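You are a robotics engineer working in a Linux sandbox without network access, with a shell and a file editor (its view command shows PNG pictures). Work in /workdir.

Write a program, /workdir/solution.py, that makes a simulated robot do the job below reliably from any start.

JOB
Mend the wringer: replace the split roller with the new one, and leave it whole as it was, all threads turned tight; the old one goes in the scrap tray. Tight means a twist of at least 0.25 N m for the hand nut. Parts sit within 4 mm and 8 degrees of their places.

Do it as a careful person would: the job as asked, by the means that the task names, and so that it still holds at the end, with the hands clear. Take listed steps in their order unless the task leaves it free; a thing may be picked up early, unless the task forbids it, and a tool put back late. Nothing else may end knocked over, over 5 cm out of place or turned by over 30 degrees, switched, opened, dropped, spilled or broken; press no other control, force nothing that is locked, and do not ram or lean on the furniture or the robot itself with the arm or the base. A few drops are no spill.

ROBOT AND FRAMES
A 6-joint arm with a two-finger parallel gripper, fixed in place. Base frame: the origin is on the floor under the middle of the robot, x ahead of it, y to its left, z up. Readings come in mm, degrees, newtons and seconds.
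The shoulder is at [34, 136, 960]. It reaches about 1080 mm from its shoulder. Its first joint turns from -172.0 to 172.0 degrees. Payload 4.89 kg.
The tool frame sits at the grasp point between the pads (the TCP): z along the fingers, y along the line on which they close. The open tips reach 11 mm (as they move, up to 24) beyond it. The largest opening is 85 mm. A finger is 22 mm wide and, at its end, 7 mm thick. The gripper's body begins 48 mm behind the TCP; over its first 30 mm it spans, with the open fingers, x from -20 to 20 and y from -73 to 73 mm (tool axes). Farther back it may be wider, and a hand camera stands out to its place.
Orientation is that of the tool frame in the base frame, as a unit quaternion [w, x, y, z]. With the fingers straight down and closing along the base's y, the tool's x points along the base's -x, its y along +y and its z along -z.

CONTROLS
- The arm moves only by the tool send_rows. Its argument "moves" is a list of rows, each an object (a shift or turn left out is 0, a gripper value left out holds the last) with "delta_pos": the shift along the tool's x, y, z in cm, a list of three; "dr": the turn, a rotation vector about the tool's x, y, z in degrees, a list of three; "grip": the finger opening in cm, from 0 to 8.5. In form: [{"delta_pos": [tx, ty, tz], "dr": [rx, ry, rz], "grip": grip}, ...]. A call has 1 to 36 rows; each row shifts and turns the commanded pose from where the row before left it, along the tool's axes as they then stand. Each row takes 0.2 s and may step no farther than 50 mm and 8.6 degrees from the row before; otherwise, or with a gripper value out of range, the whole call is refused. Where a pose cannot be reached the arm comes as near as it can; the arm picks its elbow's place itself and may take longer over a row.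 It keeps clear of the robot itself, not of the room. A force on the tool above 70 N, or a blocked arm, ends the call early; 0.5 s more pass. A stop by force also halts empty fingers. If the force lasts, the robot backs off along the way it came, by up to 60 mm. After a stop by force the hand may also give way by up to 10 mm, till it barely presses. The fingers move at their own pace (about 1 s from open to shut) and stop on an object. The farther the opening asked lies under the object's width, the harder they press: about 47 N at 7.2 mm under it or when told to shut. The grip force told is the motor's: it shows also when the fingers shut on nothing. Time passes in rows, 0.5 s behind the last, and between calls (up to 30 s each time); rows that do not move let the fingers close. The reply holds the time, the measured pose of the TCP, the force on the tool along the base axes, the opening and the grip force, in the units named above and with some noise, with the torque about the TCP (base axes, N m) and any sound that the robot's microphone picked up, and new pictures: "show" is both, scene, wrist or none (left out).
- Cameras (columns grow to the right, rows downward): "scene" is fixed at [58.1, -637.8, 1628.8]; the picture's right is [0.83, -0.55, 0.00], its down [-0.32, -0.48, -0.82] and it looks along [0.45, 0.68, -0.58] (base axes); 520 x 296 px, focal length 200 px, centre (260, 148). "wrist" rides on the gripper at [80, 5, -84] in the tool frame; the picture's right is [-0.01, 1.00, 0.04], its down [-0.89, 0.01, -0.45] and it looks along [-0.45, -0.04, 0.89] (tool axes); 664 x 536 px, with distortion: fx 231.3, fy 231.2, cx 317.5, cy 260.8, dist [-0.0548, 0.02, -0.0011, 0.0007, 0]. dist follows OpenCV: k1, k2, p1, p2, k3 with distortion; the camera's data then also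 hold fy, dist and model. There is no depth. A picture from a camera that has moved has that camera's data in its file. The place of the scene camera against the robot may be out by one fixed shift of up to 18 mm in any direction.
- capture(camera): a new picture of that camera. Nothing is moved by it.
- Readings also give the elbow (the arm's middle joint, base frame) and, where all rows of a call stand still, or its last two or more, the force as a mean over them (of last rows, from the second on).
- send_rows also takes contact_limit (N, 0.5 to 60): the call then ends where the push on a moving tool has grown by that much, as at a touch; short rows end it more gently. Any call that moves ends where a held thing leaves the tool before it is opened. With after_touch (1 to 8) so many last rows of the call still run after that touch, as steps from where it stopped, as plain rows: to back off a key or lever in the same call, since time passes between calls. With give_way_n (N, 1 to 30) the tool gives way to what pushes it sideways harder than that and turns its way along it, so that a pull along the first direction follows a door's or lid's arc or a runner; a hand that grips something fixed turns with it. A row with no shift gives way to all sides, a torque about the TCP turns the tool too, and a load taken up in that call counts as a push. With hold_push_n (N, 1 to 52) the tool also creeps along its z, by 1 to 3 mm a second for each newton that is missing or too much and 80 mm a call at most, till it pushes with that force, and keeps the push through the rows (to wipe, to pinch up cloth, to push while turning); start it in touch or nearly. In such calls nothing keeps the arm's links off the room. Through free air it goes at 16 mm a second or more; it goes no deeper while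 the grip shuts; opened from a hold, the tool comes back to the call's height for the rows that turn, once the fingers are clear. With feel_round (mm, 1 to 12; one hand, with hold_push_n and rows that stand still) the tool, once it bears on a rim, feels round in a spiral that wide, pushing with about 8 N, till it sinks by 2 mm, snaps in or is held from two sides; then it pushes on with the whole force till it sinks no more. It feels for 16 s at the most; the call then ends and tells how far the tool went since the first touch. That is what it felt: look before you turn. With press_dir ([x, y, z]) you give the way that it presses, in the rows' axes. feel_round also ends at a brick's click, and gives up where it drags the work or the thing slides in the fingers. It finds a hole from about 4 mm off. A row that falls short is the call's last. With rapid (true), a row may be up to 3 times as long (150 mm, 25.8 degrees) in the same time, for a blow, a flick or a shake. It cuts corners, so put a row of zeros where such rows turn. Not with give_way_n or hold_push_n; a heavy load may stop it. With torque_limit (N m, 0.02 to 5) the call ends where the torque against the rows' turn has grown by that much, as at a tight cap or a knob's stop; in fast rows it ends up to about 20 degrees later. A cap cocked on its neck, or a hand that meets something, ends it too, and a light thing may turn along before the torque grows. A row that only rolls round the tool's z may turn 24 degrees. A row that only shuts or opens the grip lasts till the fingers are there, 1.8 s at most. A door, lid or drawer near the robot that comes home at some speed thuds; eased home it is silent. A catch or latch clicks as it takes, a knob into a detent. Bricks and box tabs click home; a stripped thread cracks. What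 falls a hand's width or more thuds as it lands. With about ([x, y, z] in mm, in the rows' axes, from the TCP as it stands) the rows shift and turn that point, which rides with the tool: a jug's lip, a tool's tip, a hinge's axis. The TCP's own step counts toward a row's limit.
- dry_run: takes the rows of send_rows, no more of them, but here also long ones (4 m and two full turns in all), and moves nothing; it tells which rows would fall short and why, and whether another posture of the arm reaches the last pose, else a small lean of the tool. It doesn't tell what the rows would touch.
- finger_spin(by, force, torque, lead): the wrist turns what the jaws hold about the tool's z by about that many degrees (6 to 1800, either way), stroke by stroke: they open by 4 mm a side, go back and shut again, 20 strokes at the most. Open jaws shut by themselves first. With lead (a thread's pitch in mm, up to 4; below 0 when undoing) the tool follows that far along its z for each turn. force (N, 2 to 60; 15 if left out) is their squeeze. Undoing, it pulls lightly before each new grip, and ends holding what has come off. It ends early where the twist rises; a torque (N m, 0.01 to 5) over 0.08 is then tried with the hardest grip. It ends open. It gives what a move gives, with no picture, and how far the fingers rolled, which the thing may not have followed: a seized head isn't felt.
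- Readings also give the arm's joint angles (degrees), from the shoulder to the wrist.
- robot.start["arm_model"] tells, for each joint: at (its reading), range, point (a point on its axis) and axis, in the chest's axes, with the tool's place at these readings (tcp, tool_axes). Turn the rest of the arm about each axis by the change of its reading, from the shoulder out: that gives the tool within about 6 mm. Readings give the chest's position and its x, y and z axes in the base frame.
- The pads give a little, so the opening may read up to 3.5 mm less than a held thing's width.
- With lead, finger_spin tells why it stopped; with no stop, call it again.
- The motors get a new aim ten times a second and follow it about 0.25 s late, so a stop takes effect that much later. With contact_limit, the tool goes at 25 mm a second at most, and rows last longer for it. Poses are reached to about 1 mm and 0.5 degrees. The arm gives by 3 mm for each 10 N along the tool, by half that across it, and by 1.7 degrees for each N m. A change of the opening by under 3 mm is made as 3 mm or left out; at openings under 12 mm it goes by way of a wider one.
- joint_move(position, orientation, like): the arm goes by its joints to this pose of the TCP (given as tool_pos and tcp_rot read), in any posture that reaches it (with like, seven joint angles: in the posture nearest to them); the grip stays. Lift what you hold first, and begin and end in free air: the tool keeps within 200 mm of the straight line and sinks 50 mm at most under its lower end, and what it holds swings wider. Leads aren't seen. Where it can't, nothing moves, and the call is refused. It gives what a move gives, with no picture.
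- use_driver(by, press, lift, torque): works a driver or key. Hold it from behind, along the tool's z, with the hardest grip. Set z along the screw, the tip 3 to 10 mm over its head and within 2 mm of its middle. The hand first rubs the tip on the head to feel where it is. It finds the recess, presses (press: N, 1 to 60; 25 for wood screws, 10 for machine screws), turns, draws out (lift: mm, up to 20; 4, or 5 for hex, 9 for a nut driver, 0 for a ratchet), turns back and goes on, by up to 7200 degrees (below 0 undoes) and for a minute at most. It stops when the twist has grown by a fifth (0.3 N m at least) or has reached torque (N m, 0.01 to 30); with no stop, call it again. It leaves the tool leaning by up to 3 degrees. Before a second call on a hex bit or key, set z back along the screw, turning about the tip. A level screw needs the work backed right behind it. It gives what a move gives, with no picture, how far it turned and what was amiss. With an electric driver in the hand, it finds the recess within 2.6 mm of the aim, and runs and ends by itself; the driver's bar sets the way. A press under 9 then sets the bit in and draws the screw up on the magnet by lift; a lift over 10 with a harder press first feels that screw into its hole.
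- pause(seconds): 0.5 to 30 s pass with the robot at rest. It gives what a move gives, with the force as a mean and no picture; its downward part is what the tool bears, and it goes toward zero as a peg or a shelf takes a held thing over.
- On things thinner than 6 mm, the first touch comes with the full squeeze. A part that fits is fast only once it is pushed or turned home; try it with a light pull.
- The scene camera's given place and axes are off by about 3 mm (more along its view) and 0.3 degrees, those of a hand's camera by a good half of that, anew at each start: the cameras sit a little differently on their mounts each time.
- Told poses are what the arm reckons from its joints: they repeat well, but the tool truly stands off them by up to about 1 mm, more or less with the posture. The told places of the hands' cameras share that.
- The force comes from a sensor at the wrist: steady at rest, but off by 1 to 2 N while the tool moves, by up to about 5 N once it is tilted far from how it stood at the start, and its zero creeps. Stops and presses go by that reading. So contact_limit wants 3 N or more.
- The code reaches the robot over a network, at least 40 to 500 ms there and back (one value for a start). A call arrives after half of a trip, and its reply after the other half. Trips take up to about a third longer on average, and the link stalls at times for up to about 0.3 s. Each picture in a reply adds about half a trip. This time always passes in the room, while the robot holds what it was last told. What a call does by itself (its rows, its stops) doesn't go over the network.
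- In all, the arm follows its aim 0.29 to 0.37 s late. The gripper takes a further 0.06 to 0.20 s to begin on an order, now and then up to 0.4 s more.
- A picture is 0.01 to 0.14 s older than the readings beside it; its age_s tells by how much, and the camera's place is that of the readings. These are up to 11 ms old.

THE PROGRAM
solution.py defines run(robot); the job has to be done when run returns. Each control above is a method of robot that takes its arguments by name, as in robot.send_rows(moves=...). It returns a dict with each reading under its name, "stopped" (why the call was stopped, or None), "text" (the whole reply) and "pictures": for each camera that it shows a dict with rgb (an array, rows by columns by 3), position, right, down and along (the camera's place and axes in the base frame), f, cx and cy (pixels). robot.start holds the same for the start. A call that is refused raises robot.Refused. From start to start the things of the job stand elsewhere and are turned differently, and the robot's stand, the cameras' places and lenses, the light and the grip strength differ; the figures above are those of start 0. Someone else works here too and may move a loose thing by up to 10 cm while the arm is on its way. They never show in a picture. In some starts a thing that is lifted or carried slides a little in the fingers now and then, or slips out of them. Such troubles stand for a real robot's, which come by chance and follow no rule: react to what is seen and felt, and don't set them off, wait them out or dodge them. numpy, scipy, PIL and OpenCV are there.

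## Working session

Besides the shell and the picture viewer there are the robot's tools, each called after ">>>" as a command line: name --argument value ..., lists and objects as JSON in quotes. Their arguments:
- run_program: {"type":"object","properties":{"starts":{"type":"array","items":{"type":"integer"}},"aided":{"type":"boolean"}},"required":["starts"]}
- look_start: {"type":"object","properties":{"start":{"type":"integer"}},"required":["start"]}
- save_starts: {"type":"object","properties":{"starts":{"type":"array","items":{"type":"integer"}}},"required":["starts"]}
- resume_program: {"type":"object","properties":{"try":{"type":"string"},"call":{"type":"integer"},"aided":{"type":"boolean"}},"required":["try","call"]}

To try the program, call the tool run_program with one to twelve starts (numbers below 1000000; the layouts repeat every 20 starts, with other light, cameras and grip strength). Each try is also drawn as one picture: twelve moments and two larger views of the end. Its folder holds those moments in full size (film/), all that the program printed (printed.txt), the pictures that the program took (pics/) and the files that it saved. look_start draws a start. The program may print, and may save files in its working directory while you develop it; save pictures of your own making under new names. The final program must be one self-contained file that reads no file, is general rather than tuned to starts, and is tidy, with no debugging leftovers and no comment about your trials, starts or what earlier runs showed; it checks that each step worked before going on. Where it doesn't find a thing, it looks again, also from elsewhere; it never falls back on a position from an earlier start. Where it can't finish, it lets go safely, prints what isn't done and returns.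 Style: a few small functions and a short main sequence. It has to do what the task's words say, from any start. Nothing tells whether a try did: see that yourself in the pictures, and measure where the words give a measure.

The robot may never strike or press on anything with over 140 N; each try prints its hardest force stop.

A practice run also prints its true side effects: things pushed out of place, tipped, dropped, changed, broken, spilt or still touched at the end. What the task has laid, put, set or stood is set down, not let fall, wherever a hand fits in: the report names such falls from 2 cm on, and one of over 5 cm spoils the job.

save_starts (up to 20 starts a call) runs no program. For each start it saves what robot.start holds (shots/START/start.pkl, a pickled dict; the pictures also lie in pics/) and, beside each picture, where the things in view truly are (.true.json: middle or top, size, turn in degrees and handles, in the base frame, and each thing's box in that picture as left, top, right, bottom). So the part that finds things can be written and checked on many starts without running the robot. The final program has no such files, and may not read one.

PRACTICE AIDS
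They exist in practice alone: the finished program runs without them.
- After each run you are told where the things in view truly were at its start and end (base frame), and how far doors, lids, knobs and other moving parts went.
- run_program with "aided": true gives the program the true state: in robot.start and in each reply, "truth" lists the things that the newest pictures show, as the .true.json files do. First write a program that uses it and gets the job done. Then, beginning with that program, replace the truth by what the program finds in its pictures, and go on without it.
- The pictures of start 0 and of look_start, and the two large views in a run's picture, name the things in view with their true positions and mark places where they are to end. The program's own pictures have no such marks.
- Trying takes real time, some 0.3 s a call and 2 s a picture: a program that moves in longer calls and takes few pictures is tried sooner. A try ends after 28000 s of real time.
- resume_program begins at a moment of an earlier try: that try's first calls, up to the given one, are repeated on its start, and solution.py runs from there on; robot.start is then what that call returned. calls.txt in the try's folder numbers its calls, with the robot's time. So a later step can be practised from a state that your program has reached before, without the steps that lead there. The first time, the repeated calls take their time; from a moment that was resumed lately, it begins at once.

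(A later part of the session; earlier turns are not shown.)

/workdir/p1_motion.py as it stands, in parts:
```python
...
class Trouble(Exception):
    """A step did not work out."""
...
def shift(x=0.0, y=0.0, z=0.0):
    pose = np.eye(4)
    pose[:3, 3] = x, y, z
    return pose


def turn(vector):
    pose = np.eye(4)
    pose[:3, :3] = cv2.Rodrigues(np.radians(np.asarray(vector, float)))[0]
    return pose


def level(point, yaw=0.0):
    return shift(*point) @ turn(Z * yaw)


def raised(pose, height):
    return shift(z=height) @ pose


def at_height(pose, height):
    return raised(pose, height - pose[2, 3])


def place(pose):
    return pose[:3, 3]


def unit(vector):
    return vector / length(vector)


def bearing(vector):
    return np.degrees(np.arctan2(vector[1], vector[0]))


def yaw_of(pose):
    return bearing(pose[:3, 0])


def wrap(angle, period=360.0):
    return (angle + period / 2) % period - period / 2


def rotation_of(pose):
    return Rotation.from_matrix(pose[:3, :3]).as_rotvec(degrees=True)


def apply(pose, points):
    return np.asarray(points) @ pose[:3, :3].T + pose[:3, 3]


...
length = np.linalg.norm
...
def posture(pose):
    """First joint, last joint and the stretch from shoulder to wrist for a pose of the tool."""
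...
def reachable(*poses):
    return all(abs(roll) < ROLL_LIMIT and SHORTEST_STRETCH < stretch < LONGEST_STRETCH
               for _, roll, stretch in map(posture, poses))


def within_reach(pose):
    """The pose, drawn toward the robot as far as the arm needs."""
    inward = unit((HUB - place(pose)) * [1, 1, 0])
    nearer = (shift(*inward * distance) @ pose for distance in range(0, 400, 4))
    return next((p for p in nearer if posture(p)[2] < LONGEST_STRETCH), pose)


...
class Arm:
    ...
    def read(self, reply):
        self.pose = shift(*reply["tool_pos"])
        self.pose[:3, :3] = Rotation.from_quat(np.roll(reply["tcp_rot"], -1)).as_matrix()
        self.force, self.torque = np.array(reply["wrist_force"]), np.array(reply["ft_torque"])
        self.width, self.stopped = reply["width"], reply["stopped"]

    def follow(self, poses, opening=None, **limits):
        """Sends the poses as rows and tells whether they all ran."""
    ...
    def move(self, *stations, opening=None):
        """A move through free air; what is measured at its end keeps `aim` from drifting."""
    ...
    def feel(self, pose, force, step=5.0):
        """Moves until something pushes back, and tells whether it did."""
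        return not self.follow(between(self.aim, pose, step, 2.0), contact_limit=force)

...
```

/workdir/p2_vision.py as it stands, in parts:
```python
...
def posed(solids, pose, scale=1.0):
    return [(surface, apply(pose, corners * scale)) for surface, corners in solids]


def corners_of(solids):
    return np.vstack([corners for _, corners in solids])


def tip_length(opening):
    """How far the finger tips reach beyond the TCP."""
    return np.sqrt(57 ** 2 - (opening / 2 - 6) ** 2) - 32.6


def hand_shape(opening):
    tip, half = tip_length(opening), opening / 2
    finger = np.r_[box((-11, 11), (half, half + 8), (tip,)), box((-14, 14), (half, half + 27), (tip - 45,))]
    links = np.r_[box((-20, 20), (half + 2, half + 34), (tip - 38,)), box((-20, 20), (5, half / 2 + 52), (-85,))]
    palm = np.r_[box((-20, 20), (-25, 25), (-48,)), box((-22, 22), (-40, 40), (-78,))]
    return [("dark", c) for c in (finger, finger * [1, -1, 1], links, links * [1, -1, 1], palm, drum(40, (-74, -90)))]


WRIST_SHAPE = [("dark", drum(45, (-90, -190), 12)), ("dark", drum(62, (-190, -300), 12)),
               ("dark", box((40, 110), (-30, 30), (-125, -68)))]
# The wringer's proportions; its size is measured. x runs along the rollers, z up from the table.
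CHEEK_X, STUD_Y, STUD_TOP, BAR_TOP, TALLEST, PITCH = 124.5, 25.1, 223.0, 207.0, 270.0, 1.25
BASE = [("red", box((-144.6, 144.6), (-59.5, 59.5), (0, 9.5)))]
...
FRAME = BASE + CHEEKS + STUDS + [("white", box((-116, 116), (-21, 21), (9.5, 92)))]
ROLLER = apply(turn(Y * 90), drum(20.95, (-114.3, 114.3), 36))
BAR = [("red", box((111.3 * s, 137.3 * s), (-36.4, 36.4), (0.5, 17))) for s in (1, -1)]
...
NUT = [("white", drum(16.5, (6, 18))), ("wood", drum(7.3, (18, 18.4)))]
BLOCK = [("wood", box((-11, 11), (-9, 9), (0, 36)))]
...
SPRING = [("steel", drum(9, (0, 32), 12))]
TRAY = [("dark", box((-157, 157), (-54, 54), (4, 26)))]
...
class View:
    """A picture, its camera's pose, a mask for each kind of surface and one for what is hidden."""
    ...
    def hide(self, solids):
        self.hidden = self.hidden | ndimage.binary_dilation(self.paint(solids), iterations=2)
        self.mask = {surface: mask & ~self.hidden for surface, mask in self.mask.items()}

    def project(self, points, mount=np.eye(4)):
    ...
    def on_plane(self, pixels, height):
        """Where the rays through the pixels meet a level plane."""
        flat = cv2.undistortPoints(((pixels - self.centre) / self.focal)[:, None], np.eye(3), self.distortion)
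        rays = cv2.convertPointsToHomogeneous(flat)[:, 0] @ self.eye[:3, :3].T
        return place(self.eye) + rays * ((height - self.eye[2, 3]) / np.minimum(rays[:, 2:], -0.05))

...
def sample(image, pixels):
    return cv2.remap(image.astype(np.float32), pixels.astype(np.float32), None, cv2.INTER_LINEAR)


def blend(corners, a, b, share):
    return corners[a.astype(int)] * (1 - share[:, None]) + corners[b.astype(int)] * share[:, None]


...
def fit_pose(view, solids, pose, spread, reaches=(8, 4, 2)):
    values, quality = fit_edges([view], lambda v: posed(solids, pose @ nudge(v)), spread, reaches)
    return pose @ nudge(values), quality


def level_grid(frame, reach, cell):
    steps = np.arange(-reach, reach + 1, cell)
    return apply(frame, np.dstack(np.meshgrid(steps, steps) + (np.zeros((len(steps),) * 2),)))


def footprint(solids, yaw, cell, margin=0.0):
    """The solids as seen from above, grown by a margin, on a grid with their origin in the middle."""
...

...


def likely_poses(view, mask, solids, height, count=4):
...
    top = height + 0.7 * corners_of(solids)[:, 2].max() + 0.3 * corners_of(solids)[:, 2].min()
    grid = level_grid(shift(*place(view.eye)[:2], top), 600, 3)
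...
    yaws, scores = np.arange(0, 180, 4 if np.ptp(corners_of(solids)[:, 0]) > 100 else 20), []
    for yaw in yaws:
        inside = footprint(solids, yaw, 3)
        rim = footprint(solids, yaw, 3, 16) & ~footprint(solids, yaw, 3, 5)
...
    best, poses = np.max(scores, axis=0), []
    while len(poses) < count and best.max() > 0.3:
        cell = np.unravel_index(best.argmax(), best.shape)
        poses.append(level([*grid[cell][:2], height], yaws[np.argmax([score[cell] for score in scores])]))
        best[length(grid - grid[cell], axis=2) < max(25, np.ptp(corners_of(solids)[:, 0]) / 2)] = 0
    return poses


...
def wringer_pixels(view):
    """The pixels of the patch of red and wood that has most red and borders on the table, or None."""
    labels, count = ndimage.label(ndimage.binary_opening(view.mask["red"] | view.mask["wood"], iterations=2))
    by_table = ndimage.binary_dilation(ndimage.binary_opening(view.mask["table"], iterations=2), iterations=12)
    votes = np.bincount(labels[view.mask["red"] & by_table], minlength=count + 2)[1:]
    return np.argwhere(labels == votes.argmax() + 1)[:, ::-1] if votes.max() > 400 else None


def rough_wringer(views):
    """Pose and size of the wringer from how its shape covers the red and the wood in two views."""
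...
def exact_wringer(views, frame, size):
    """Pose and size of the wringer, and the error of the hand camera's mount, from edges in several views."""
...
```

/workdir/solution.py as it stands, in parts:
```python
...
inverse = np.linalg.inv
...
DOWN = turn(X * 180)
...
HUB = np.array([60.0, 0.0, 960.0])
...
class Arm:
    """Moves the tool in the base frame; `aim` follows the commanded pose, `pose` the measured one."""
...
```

View /workdir/v/a.png

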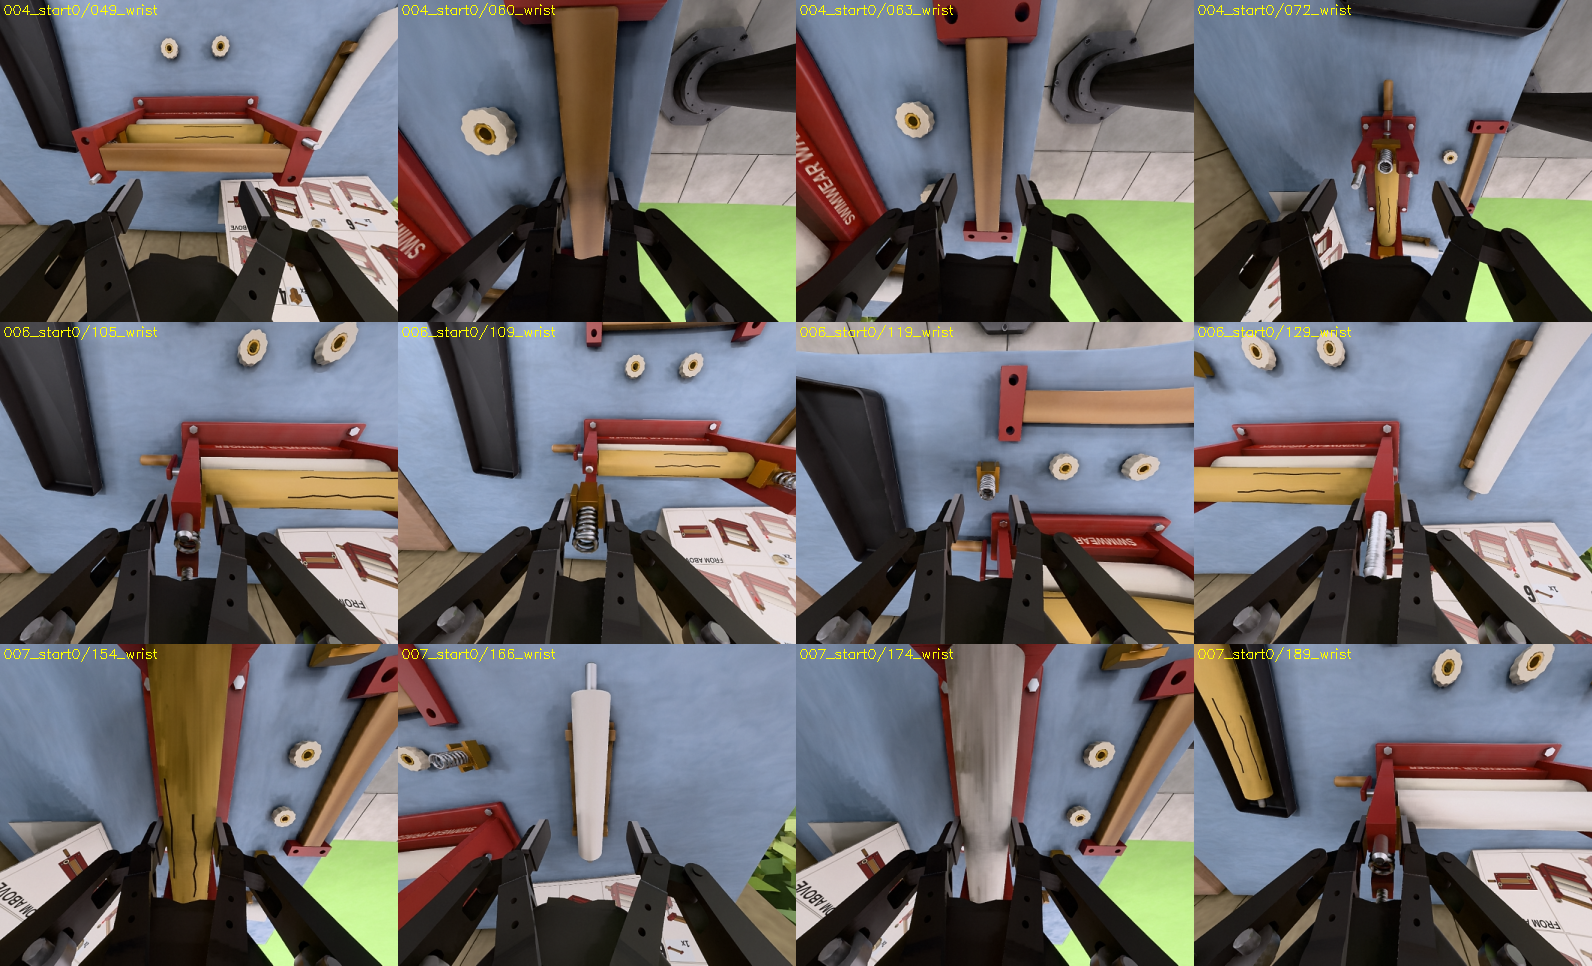

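```bash
cd /workdir && cat > p3_task.py <<'EOF'


# ---------------------------------------------------------------- the parts

class Part:
    """A loose thing. `grips` are tool poses in its frame, `twins` the turns that leave it the same."""

    def __init__(self, name, solids, size, home=None, width=0.0, grips=(), twins=(np.eye(4),), rider=()):
        self.name, self.home, self.pose, self.width, self.grips, self.twins = name, home, home, width, grips, twins
        self.solids = posed(solids, np.eye(4), size)
        self.whole = self.solids + posed(rider, np.eye(4), size)
        self.bottom = min(0.0, corners_of(self.solids)[:, 2].min())
        self.grip = None


def grips(width, points, depth, pitches=(0,), headings=(0,)):
    """Tool poses that close along y round one of the points, with the tips the depth below it."""
    poses = []
    for pitch, point, heading in itertools.product(pitches, points, headings):
        beyond = (depth - 11 * abs(np.sin(np.radians(pitch)))) / np.cos(np.radians(pitch))
        poses.append(level(point, heading) @ DOWN @ turn(Y * -pitch) @ shift(z=beyond - tip_length(width)))
    return poses


def make_nut(frame, size, side):
    width = 33 * size
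    return Part("hand nut", NUT, size, frame @ level(size * np.array([CHEEK_X * side, STUD_Y * side, 207])), width,
                grips(width, [Z * 12 * size], 12 * size - 3.5, (0, 7, 12, 17)),
                [turn(Z * angle) for angle in range(0, 360, 30)])


def make_block(frame, size, side):
    width = 27 * size
    return Part("bearing block", BLOCK, size, frame @ level(size * np.array([CHEEK_X * side, 0, 120]), 90 * side),
                width, grips(width, [(-5, 0, 29 * size)], 7 * size, (0, 6, -6), (0, 180)),
                rider=posed(SPRING, shift(z=36)))


def make_bar(frame, size):
    """The bar is gripped off its middle, so that the camera sees one end of it."""
    width = 31.5 * size
    holds = grips(width, [(111 * size - 92, 0, 9 * size)], 9 * size - 3, (0, 8))
    return Part("top bar", BAR, size, frame @ shift(z=189 * size), width,
                [turn(Z * end) @ hold for hold in holds for end in (0, 180)])


def make_roller(frame, size, name, surface):
    width = 42 * size
    return Part(name, [(surface, ROLLER)], size, frame @ shift(z=114 * size), width,
                grips(width, [0 * X], 12 * size, (0, 10, -10, 20, 30, 40, 50)),
                [turn(Z * end) @ turn(X * roll) for roll in (0, 12, -12, 24, -24, 36, -36) for end in (0, 180)])


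# ---------------------------------------------------------------- the workplace

SIGHT = turn(Y * -15)[:3, 2]


class Bench:
    """What the robot knows of its workplace, and its means of looking at it."""

    def __init__(self, robot):
        self.robot, self.arm = robot, Arm(robot)
        self.camera = inverse(self.arm.pose) @ View(robot.start["pictures"]["wrist"]).eye
        self.mount, self.safe_height, self.held = np.eye(4), self.arm.pose[2, 3] + 40, None

    def set_wringer(self, frame, size):
        self.frame, self.size, self.table = frame, size, frame[2, 3]
        self.safe_height = self.table + TALLEST * size + 65
        self.nuts = [make_nut(frame, size, side) for side in (1, -1)]
        self.blocks = [make_block(frame, size, side) for side in (1, -1)]
        self.bar, self.tray = make_bar(frame, size), Part("scrap tray", TRAY, size)
        self.old = make_roller(frame, size, "split roller", "wood")
        self.new = make_roller(frame, size, "new roller", "white")
        self.new.pose = None
        self.parts = [self.bar, self.old, self.new] + self.blocks + self.nuts

    def solids(self, but=None):
        others = [p for p in self.parts if p is not but and p is not self.held and p.pose is not None]
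        return posed(FRAME, self.frame, self.size) + [s for p in others for s in posed(p.whole, p.pose)]

    def travel(self, pose, opening=None):
        self.arm.travel(pose, self.safe_height, opening)

    def look(self):
        view = View(self.robot.capture(camera="wrist")["pictures"]["wrist"], self.mount)
        view.hide(posed(hand_shape(self.arm.width), self.arm.pose))
        return view

    def look_at(self, target, distance, heading=None):
        """A view of the target from above, leaning outward as far as the arm needs."""
        inward = unit((HUB - target) * [1, 1, 0])
        upright = turn(Z * (bearing(inward) if heading is None else heading)) @ DOWN
        for lean, back in itertools.product(range(0, 50, 5), range(distance, distance + 300, 20)):
            pose = shift(*target) @ turn(np.cross(Z, inward) * lean) @ upright
            pose = pose @ shift(*-SIGHT * back - place(self.camera))
            if pose[2, 3] > self.safe_height - (0 if self.held else 35) and reachable(pose):
                self.travel(pose, None if self.held else 85)
                return self.look()
        raise Trouble("a place can't be looked at")


def sight_wringer(bench):
    """Sweeps the hand camera round the robot until the wringer shows; returns a point near it."""
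    for azimuth in (-20, 20, -60, 60, -100, 100):
        bench.travel(at_height(level(HUB, azimuth) @ level(X * 480, 180) @ DOWN, bench.safe_height + 25))
        view = bench.look()
        pixels = wringer_pixels(view)
        if pixels is not None:
            yield np.median(view.on_plane(pixels, HUB[2] - 100), axis=0)


def measure_wringer(bench, spot):
    across = unit(np.cross(Z, spot - HUB))
    bench.set_wringer(*rough_wringer([bench.look_at(spot + across * side, 450) for side in (-90, 90)]))
    frame, size = bench.frame, bench.size
    views = [bench.look_at(apply(frame, size * np.array(target)), distance, yaw_of(frame) + heading)
             for target, distance, heading in (((0, -30, 0), 460, -90), ((85, -20, 200), 200, 0),
                                               ((0, 0, 200), 200, -90), ((-85, -20, 200), 200, -180))]
    frame, size, mount, quality = exact_wringer(views, frame, size)
    if quality < 0.45:
        raise Trouble("what is in sight is not the wringer")
    bench.mount = mount
    bench.set_wringer(frame, size)


def touch_wringer(bench):
    """Feels the top of the bar and corrects the heights that the camera gave."""
    top = bench.frame @ level(Z * (BAR_TOP * bench.size + tip_length(20)), -90) @ DOWN
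    bench.travel(raised(top, 14), 20)
    if not bench.arm.feel(raised(top, -10), 4, 1.0):
        raise Trouble("the top bar is not where it was seen")
    error = bench.arm.pose[2, 3] - top[2, 3]
    bench.arm.move(raised(top, 30))
    bench.mount = inverse(bench.camera) @ shift(z=-error) @ bench.camera @ bench.mount
    bench.set_wringer(raised(bench.frame, error), bench.size)


def survey(bench):
    for spot in sight_wringer(bench):
        bench.mount = np.eye(4)
        try:
            measure_wringer(bench, spot)
        except Trouble:
            continue
        return touch_wringer(bench)
    raise Trouble("the wringer was not found")


def recognise(bench, view, part):
    """The pose at which the part lies on the table in this view, or None."""
    view.hide(bench.solids(but=part))
    mask = np.any([view.mask[surface] for surface, _ in part.solids], axis=0) & table_top(view)
    for guess in likely_poses(view, mask, part.solids, bench.table - part.bottom):
        pose, quality = fit_pose(view, part.solids, guess, [12, 10, 4, 0.01, 0.01, 6], (12, 6, 3, 2))
        if quality > 0.5:
            keeps_ends = part.pose is None or pose[:3, 0] @ part.pose[:3, 0] > 0
            return pose if keeps_ends else pose @ turn(Z * 180)
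    return None


def find(bench, part):
    """Looks for a part where it was last, and then all over the table."""
    side = 1 if part is bench.tray else -1
    spots = [apply(bench.frame, [x * side, y, 0]) for x, y in
             ((310, -30), (0, -170), (0, 200), (500, -30), (-310, -30), (280, -200), (-280, -200), (-500, -30))]
    for spot in ([] if part.pose is None else [place(at_height(part.pose, bench.table))]) + spots:
        pose = recognise(bench, bench.look_at(spot, 400), part)
        if pose is not None:
            part.pose = pose
            return
    raise Trouble(f"the {part.name} was not found")


def parking_spot(bench, part):
    """A free place for the part in front of the wringer that leaves room for the bar."""
    cell = 5
    grid = level_grid(bench.frame, 500, cell)
    x, y, _ = np.moveaxis(level_grid(np.eye(4), 500, cell), 2, 0)
    views = [bench.look_at(apply(bench.frame, [side, -190, 0]), 420) for side in (-90, 110)]
    free = np.any([sample(view.mask["table"], view.project(grid)) > 0.5 for view in views], axis=0)
    free = ndimage.binary_closing(free)
    for thing in [bench.bar, part] if part in bench.nuts else [part]:
        home = inverse(bench.frame) @ thing.home
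        outline = footprint(thing.solids, yaw_of(home), cell)
        room = ndimage.distance_transform_edt(cv2.erode(np.uint8(free), np.uint8(outline))) * cell
        remoteness = np.hypot(x - home[0, 3], y + (260 if thing is bench.bar else 150))
        best = np.unravel_index(np.argmax((np.minimum(room, 45) - remoteness / 15) * (y < -130)), x.shape)
        if room[best] < 20:
            raise Trouble(f"there is no room for the {thing.name}")
        reach = np.ptp(apply(home, corners_of(thing.solids)), axis=0) / 2
        free &= (abs(x - x[best]) > reach[0]) | (abs(y - y[best]) > reach[1])
    return level(grid[best] - Z * part.bottom, yaw_of(part.home))
EOF
python3 - <<'EOF'
s=open('/workdir/p2_vision.py').read()
s=s.replace('''def likely_poses(view, mask, solids, height, count=4):
    """Level poses, at a height, where the mask fills the solids' footprint but not what lies round it."""
''','''def table_top(view):
    """The part of the picture that the table spans."""
    labels, _ = ndimage.label(ndimage.binary_opening(view.mask["table"], iterations=3))
    sizes = np.r_[0, np.bincount(labels.ravel())[1:]]
    pixels, canvas = np.argwhere(sizes[labels] > 0.2 * sizes.max())[:, ::-1], np.zeros(labels.shape, np.uint8)
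    return cv2.fillConvexPoly(canvas, cv2.convexHull(np.int32(pixels)), 1).view(bool) if len(pixels) else labels > 0


def likely_poses(view, mask, solids, height, count=4):
    """Level poses, at a height, where the mask fills the solids' footprint and bare table lies round it."""
''')
s=s.replace('''    plan = sample(mask, view.project(grid))
''','''    pixels = view.project(grid)
    plan, clutter = sample(mask, pixels), sample(0.6 * mask + 0.7 * ~(view.mask["table"] | view.hidden), pixels)
''')
s=s.replace('''        scores.append(cv2.filter2D(plan, -1, inside / inside.sum() - 1.3 * rim / rim.sum()))''',
'''        scores.append(cv2.filter2D(plan, -1, inside / inside.sum()) - cv2.filter2D(clutter, -1, rim / rim.sum()))''')
s=s.replace("124.5, 25.1, 223.0, 206.0, 270.0, 1.25","124.5, 25.1, 223.0, 207.0, 270.0, 1.25")
open('/workdir/p2_vision.py','w').write(s)
EOF
```

```text
(no output)
```

```bash
cd /workdir && cat > p4_work.py <<'EOF'


# ---------------------------------------------------------------- taking and placing

PLAY = 16.0


def room_gauge(bench, part):
    """A function that tells how much room the open hand has at a pose and on its way down to it."""
    share = np.linspace(0, 1, 12)[:, None]
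    points = np.vstack([a + share * (b - a) for _, corners in bench.solids(but=part)
                        for a, b in itertools.combinations(corners[::len(corners) // 8], 2)])
    hand = hand_shape(part.width + PLAY) + WRIST_SHAPE
    hulls = [ConvexHull(corners).equations for _, corners in hand]

    def room(pose):
        if not reachable(pose, raised(pose, 40)):
            return -1000.0
        near = points[length((points - place(pose))[:, :2], axis=1) < 150]
        local = np.vstack([apply(inverse(raised(pose, height)), near) for height in (0, 50)])
        gaps = [(local @ faces[:, :3].T + faces[:, 3]).max(1).min(initial=12) for faces in hulls]
        return min(*gaps, apply(pose, corners_of(hand[2:]))[:, 2].min() - bench.table - 15)
    return room


def best_twin(room, part, pose, grip):
    """Of the part's like poses, the one that suits the hand best, and how well it does."""
    options = [pose @ twin for twin in part.twins]
    scores = [room(p @ grip) - abs(posture(p @ grip)[1]) / 100 - 20 * (1 - p[2, 2]) for p in options]
    return options[np.argmax(scores)], max(scores)


def choose_grip(bench, part, goals):
    """Settles on a grip that works both where the part is and at one of the goals."""
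    room, options = room_gauge(bench, part), []
    for grip in part.grips:
        pose, here = best_twin(room, part, part.pose, grip)
        there = max(best_twin(room, part, goal, grip)[1] for goal in goals)
        options.append((here + there - np.degrees(np.arccos(min(1, -grip[2, 2]))) / 4, min(here, there), pose, grip))
    _, least, part.pose, part.grip = max(options, key=lambda option: option[0])
    if least < -8:
        raise Trouble(f"the hand can't get at the {part.name}")


def hover(bench, part, goals):
    """Goes over a part on the table and measures it from there; follows it if it has been moved."""
    for _ in range(4):
        choose_grip(bench, part, goals)
        bench.travel(within_reach(raised(part.pose @ part.grip, 85)), part.width + PLAY + 10)
        view = bench.look()
        view.hide(bench.solids(but=part))
        upright = level(place(part.pose), yaw_of(part.pose))
        pose, quality = fit_pose(view, part.solids, upright, [5, 5, 1.5, 0.01, 0.01, 4], (14, 8, 4, 2))
        if quality > 0.5 and length(place(pose) - place(upright)) < 8:
            part.pose = pose @ inverse(upright) @ part.pose
            return
        find(bench, part)
    raise Trouble(f"the {part.name} does not stay in its place")


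def close_on(bench, part):
    if abs(bench.arm.grip(0) - part.width) > 4:
        raise Trouble(f"the fingers missed the {part.name}")


def grasp(bench, part):
    target = part.pose @ part.grip
    bench.travel(raised(target, 40), part.width + PLAY)
    if bench.arm.feel(target, 8):
        raise Trouble(f"something is in the way of the {part.name}")
    close_on(bench, part)


def lift(bench, part):
    """Draws a gripped part straight up, clear of the wringer if it comes from there."""
    bench.held = part
    way = way_in(bench, part) if part.pose is part.home else 25
    if bench.arm.feel(raised(bench.arm.aim, way), 25):
        raise Trouble(f"the {part.name} does not come up")


def way_in(bench, part):
    """How far over its seat a part clears the studs."""
    return bench.table + STUD_TOP * bench.size + 10 - part.home[2, 3] - part.bottom


def check_hold(bench, part):
    """Measures how the part sits in the fingers."""
    if abs(bench.arm.width - part.width) > 4:
        raise Trouble(f"the {part.name} has left the fingers")
    pose, quality = fit_pose(bench.look(), part.solids, bench.arm.pose @ inverse(part.grip),
                             [3, 0.5, 3, 0.5, 3, 0.5], (20, 10, 5, 3))
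    if quality > 0.4:
        part.grip = inverse(pose) @ bench.arm.pose


def release(bench, part):
    bench.arm.grip(part.width + PLAY)
    bench.held = None
    bench.arm.move(raised(bench.arm.aim, 40))


def set_down(bench, part, goals):
    """Lowers the held part at one of the goals until it rests there."""
    room = room_gauge(bench, part)
    goal, _ = max((best_twin(room, part, goal, part.grip) for goal in goals), key=lambda option: option[1])
    bench.travel(within_reach(raised(goal @ part.grip, 70)))
    check_hold(bench, part)
    target = goal @ part.grip
    touched = bench.arm.feel(raised(target, 35), 8) or bench.arm.feel(raised(target, 8), 8)
    if touched or not bench.arm.feel(raised(target, -12), 4, 1.5):
        raise Trouble(f"the {part.name} did not come to rest")
    part.pose = goal
    release(bench, part)


def take_out(bench, part, goals):
    choose_grip(bench, part, goals)
    part.home = part.pose
    grasp(bench, part)
    lift(bench, part)


def park(bench, part):
    goals = [parking_spot(bench, part)]
    if part in bench.nuts:
        unscrew(bench, part)
    else:
        take_out(bench, part, goals)
    set_down(bench, part, goals)


def tray_places(bench):
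    """Poses in which the roller lies within the tray."""
    floor = at_height(bench.tray.pose, bench.table + 4 * bench.size - bench.old.bottom)
    return [floor @ level(X * along) for along in (0, 6, -6)]


def scrap(bench, part):
    find(bench, bench.tray)
    take_out(bench, part, tray_places(bench))
    set_down(bench, part, tray_places(bench))


def lower_in(bench, part, rest=0.0):
    """Lowers the held part into its seat, trying round about where it is held up above its rest."""
    arm, way = bench.arm, way_in(bench, part)
    bench.travel(raised(part.home @ part.grip, way + 8))
    check_hold(bench, part)
    ring = [(np.cos(a), np.sin(a)) for a in np.radians([0, 180, 90, 270, 45, 225, 135, 315])]
    for x, y in [(0, 0)] + [np.multiply(side, radius) for radius in (2, 4) for side in ring]:
        target = part.home @ shift(x, y) @ part.grip
        arm.move(raised(target, way))
        if not arm.feel(raised(target, rest + 5), 8, 4):
            arm.feel(raised(target, rest - 8), 6, 1.5)
        height = arm.pose[2, 3] - target[2, 3]
        if height < rest + 3.5:
            return
        arm.move(raised(arm.aim, 7))
        way = height + 7
    raise Trouble(f"the {part.name} does not go into its place")


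def put_in(bench, part):
    if part.pose is None:
        find(bench, part)
    hover(bench, part, [part.home])
    grasp(bench, part)
    lift(bench, part)
    part.home, _ = best_twin(room_gauge(bench, part), part, part.home, part.grip)
    if part in bench.nuts:
        lower_in(bench, part, 6 * bench.size)
        tighten(bench, part)
    else:
        lower_in(bench, part)
    part.pose = part.home
    release(bench, part)


# ---------------------------------------------------------------- the hand nuts

def screwed(pose, nut, angle, pitch=PITCH):
    """The tool's pose turned with the nut about its stud; a positive angle undoes it."""
    return level(place(nut.home) + Z * pitch * angle / 360, angle) @ shift(*-place(nut.home)) @ pose


def stroke(arm, nut, step, pitch=PITCH):
    """The poses of a turn about the stud, as far as the arm can go."""
    poses = [arm.aim]
    while True:
        pose = screwed(poses[-1], nut, step, pitch)
        if not reachable(pose, raised(pose, 6)) or abs(posture(pose)[1] - posture(poses[-1])[1]) > 90:
            return poses[1:]
        poses.append(pose)


def turning_step(arm):
    return 12 if arm.aim[2, 2] < -0.9998 else 8


def regrip(bench, nut, sense):
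    """Lets go of the nut, swings back against the sense of turning and grips it again."""
    bench.arm.grip(nut.width + PLAY)
    if not bench.arm.follow(stroke(bench.arm, nut, -sense * turning_step(bench.arm), 0)):
        raise Trouble("the hand was stopped at a nut")
    close_on(bench, nut)


def unscrew(bench, nut):
    arm = bench.arm
    choose_grip(bench, nut, [nut.home])
    nut.home = nut.pose
    grasp(bench, nut)
    for _ in range(40):
        if not arm.follow(stroke(arm, nut, turning_step(arm))):
            raise Trouble("a hand nut does not turn")
        start = arm.aim
        if not arm.feel(raised(start, 6), 6, 1.5):
            break
        arm.move(start)
        regrip(bench, nut, 1)
    else:
        raise Trouble("a hand nut does not come off")
    options = [screwed(arm.aim, nut, angle, 0) for angle in range(0, -90, -8)]
    arm.follow(options[:1 + np.argmax([reachable(raised(pose, 30)) for pose in options])])
    lift(bench, nut)


def tighten(bench, nut):
    """Runs the nut down, then turns it on in small steps until it takes a firm twist."""
    arm = bench.arm
    for _ in range(40):
        runs_freely = arm.follow(stroke(arm, nut, -turning_step(arm)), torque_limit=0.25)
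        regrip(bench, nut, -1)
        if runs_freely:
            continue
        poses, idle = stroke(arm, nut, -3)[:30], arm.torque[2]
        for first in range(0, len(poses), 4):
            arm.follow(poses[first:first + 4])
            if arm.torque[2] > 0.5:
                return
        if arm.torque[2] > 0.33:
            return
        regrip(bench, nut, -1)
    raise Trouble("a hand nut does not come tight")


# ---------------------------------------------------------------- the job

def run(robot):
    bench = Bench(robot)
    try:
        survey(bench)
        for part in bench.nuts + [bench.bar] + bench.blocks:
            park(bench, part)
        scrap(bench, bench.old)
        for part in [bench.new] + bench.blocks + [bench.bar] + bench.nuts:
            put_in(bench, part)
        bench.look_at(apply(bench.frame, [0, -30, 0]), 460)
    except (Trouble, robot.Refused) as trouble:
        print("Not done:", trouble)
EOF
cat > dbg.py <<'EOF'


# ================= DEBUG HOOKS
import time as _t, traceback as _tb
np.set_printoptions(precision=2, suppress=True, linewidth=220)
_L = open('log.txt', 'w'); _G = {'n': 0, 't': 0, 'truth': None, 'pic': 0, 'depth': 0}
def _log(*a):
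    print('%4d %4.0f' % (_G['n'], _G['t']), ' ' * _G['depth'], *a, file=_L, flush=True)
def _p(P): return np.r_[place(P), rotation_of(P)].round(1)
class _R:
    def __init__(s, r): s.r = r; s.start = r.start; s.Refused = r.Refused; _G['truth'] = r.start.get('truth')
    def __getattr__(s, n):
        def f(**k):
            rep = getattr(s.r, n)(**k); _G['n'] += 1; _G['t'] = rep.get('time_s', _G['t'])
            if n == 'capture' and rep.get('truth'): _G['truth'] = rep['truth']
            if rep.get('stopped') and not any(w in rep['stopped'] for w in ('contact', 'torque')): _log('STOP', rep['stopped'], rep['width'])
            for line in rep['text'].splitlines():
                if any(w in line for w in ('sound', 'heard', 'short')): _log('TEXT', line[:200])
            return rep
        return f
def _true(pose):
    if not _G['truth']: return ''
    t = min(_G['truth'], key=lambda t: length((np.array(t.get('centre', t.get('top'))) - place(pose) - Z*9) * [1, 1, .7]))
    return '%s err %s yaw %.1f' % (t['name'], (place(pose) - t.get('centre', t.get('top'))).round(1), wrap(yaw_of(pose) - t.get('yaw', 0), 90))
def _wrap(name, show=None):
    f = globals()[name]
    def g(*a, **k):
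        if not show: _log('>', name, *[x.name for x in a if isinstance(x, Part)])
        _G['depth'] += 1
        try: r = f(*a, **k)
        except Trouble as e: _log('TROUBLE', name, e); raise
        finally: _G['depth'] -= 1
        if show: show(r, *a, **k)
        return r
    globals()[name] = g
def _draw(view, solids, col, im):
    for _, c in solids:
        for p in view.project(blend(c, *view.outline(c))): cv2.circle(im, tuple(np.int32(p * 16).tolist()), 8, col, -1, shift=4)
def _fit(r, view, solids, pose, *a):
    im = np.uint8(np.clip(view.image * [130, 150, 170], 0, 255))[:, :, ::-1].copy(); im[view.hidden, 0] = 120
    _draw(view, posed(solids, pose), (0, 0, 255), im); _draw(view, posed(solids, r[0]), (0, 255, 0), im)
    _G['pic'] += 1; cv2.imwrite('f%03d_%d.jpg' % (_G['n'], _G['pic']), im)
    _log('fit#%d' % _G['pic'], _p(inverse(pose) @ r[0]), 'q%.2f' % r[1], _true(r[0]))
_wrap('fit_pose', _fit)
def _wr(r, b, *a): _log('wringer k%.3f' % b.size, _true(b.bar.home), 'expect z', round(-9 * b.size, 1), _p(b.mount))
_wrap('measure_wringer', _wr); _wrap('touch_wringer', _wr)
_wrap('exact_wringer', lambda r, *a: _log('exact q%.2f' % r[3]))
_wrap('choose_grip', lambda r, b, p, *a: _log('grip', _p(p.grip @ DOWN), 'tool z', (p.pose @ p.grip)[:3, 2], np.round(posture(p.pose @ p.grip))))
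_wrap('parking_spot', lambda r, b, p: _log('spot', place(inverse(b.frame) @ r)))
for _n in ('park', 'scrap', 'put_in', 'find', 'lower_in', 'tighten', 'set_down', 'recover', 'inspect'):
    if _n in globals(): _wrap(_n)
_feel, _grip = Arm.feel, Arm.grip
def _f(s, pose, *a, **k):
    r = _feel(s, pose, *a, **k); _log('feel', a, r, (place(s.pose) - place(pose)).round(1), s.force, 'w', s.width); return r
def _g(s, o):
    tq = s.torque[2]; r = _grip(s, o)
    if o == 0 or abs(tq) > .15: _log('grip', round(o), r, s.force, 'tq before', tq)
    return r
Arm.feel, Arm.grip = _f, _g
_run = run
def run(robot):
    t0 = _t.time()
    try: _run(_R(robot))
    except Exception: _log(_tb.format_exc()); print(_tb.format_exc()[-600:])
    _log('END real %.0f cpu %.0f' % (_t.time() - t0, _t.process_time()))
EOF
cat > build.sh <<'EOF'
#!/bin/sh
cd /workdir; cat p1_motion.py p2_vision.py p3_task.py p4_work.py > solution.py
for f in "$@"; do cat $f.py >> solution.py; done
python3 -m py_compile solution.py && wc -l solution.py
EOF
chmod +x build.sh; ./build.sh dbg
```

```text
989 solution.py
```

>>> run_program --starts '[0]' --aided true

```text
start 0: the program ran to its end; ended at 969 s after 356 calls; force stops 0; side effects: none; picture: runs/012_start0/film.png
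truly, at the start (base frame, mm): new roller middle [656.0, 513.0, 806.0], turned 0.0 degrees; bearing block middle [748.0, 346.0, 920.0], turned -80.0 degrees; bearing block middle [789.0, 101.0, 920.0], turned -80.0 degrees; pressure spring middle [789.0, 101.0, 949.0], turned -80.0 degrees; top bar middle [768.0, 223.0, 975.0], turned -80.0 degrees; hand nut middle [723.0, 342.0, 995.0], turned 120.0 degrees; hand nut middle [814.0, 105.0, 993.0], turned -80.0 degrees; split roller middle [768.0, 223.0, 891.0], turned -80.0 degrees; wring scrap top [740.0, -140.0, 781.0], turned -88.0 degrees
truly, at the end (base frame, mm): new roller middle [769.0, 224.0, 891.0], turned -80.0 degrees; bearing block middle [747.0, 347.0, 920.0], turned -81.0 degrees; pressure spring middle [747.0, 347.0, 949.0], turned -80.0 degrees; bearing block middle [788.0, 101.0, 920.0], turned -80.0 degrees; pressure spring middle [788.0, 101.0, 949.0], turned -81.0 degrees; top bar middle [769.0, 223.0, 975.0], turned -81.0 degrees; hand nut middle [723.0, 342.0, 993.0], turned -70.0 degrees; hand nut middle [814.0, 105.0, 993.0], turned -100.0 degrees; split roller middle [744.0, -139.0, 802.0], turned 2.0 degrees; wring scrap top [741.0, -140.0, 781.0], turned -88.0 degrees; wringer crank middle [770.0, 211.0, 846.0], turned to 0.0 degrees (shut 0.0, open 360.0)
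truly, parts that move: wringer crank turns from 0 (shut) to 360 (open) degrees: 0 at the start, 0 to 0 on the way, 0 at the end
```

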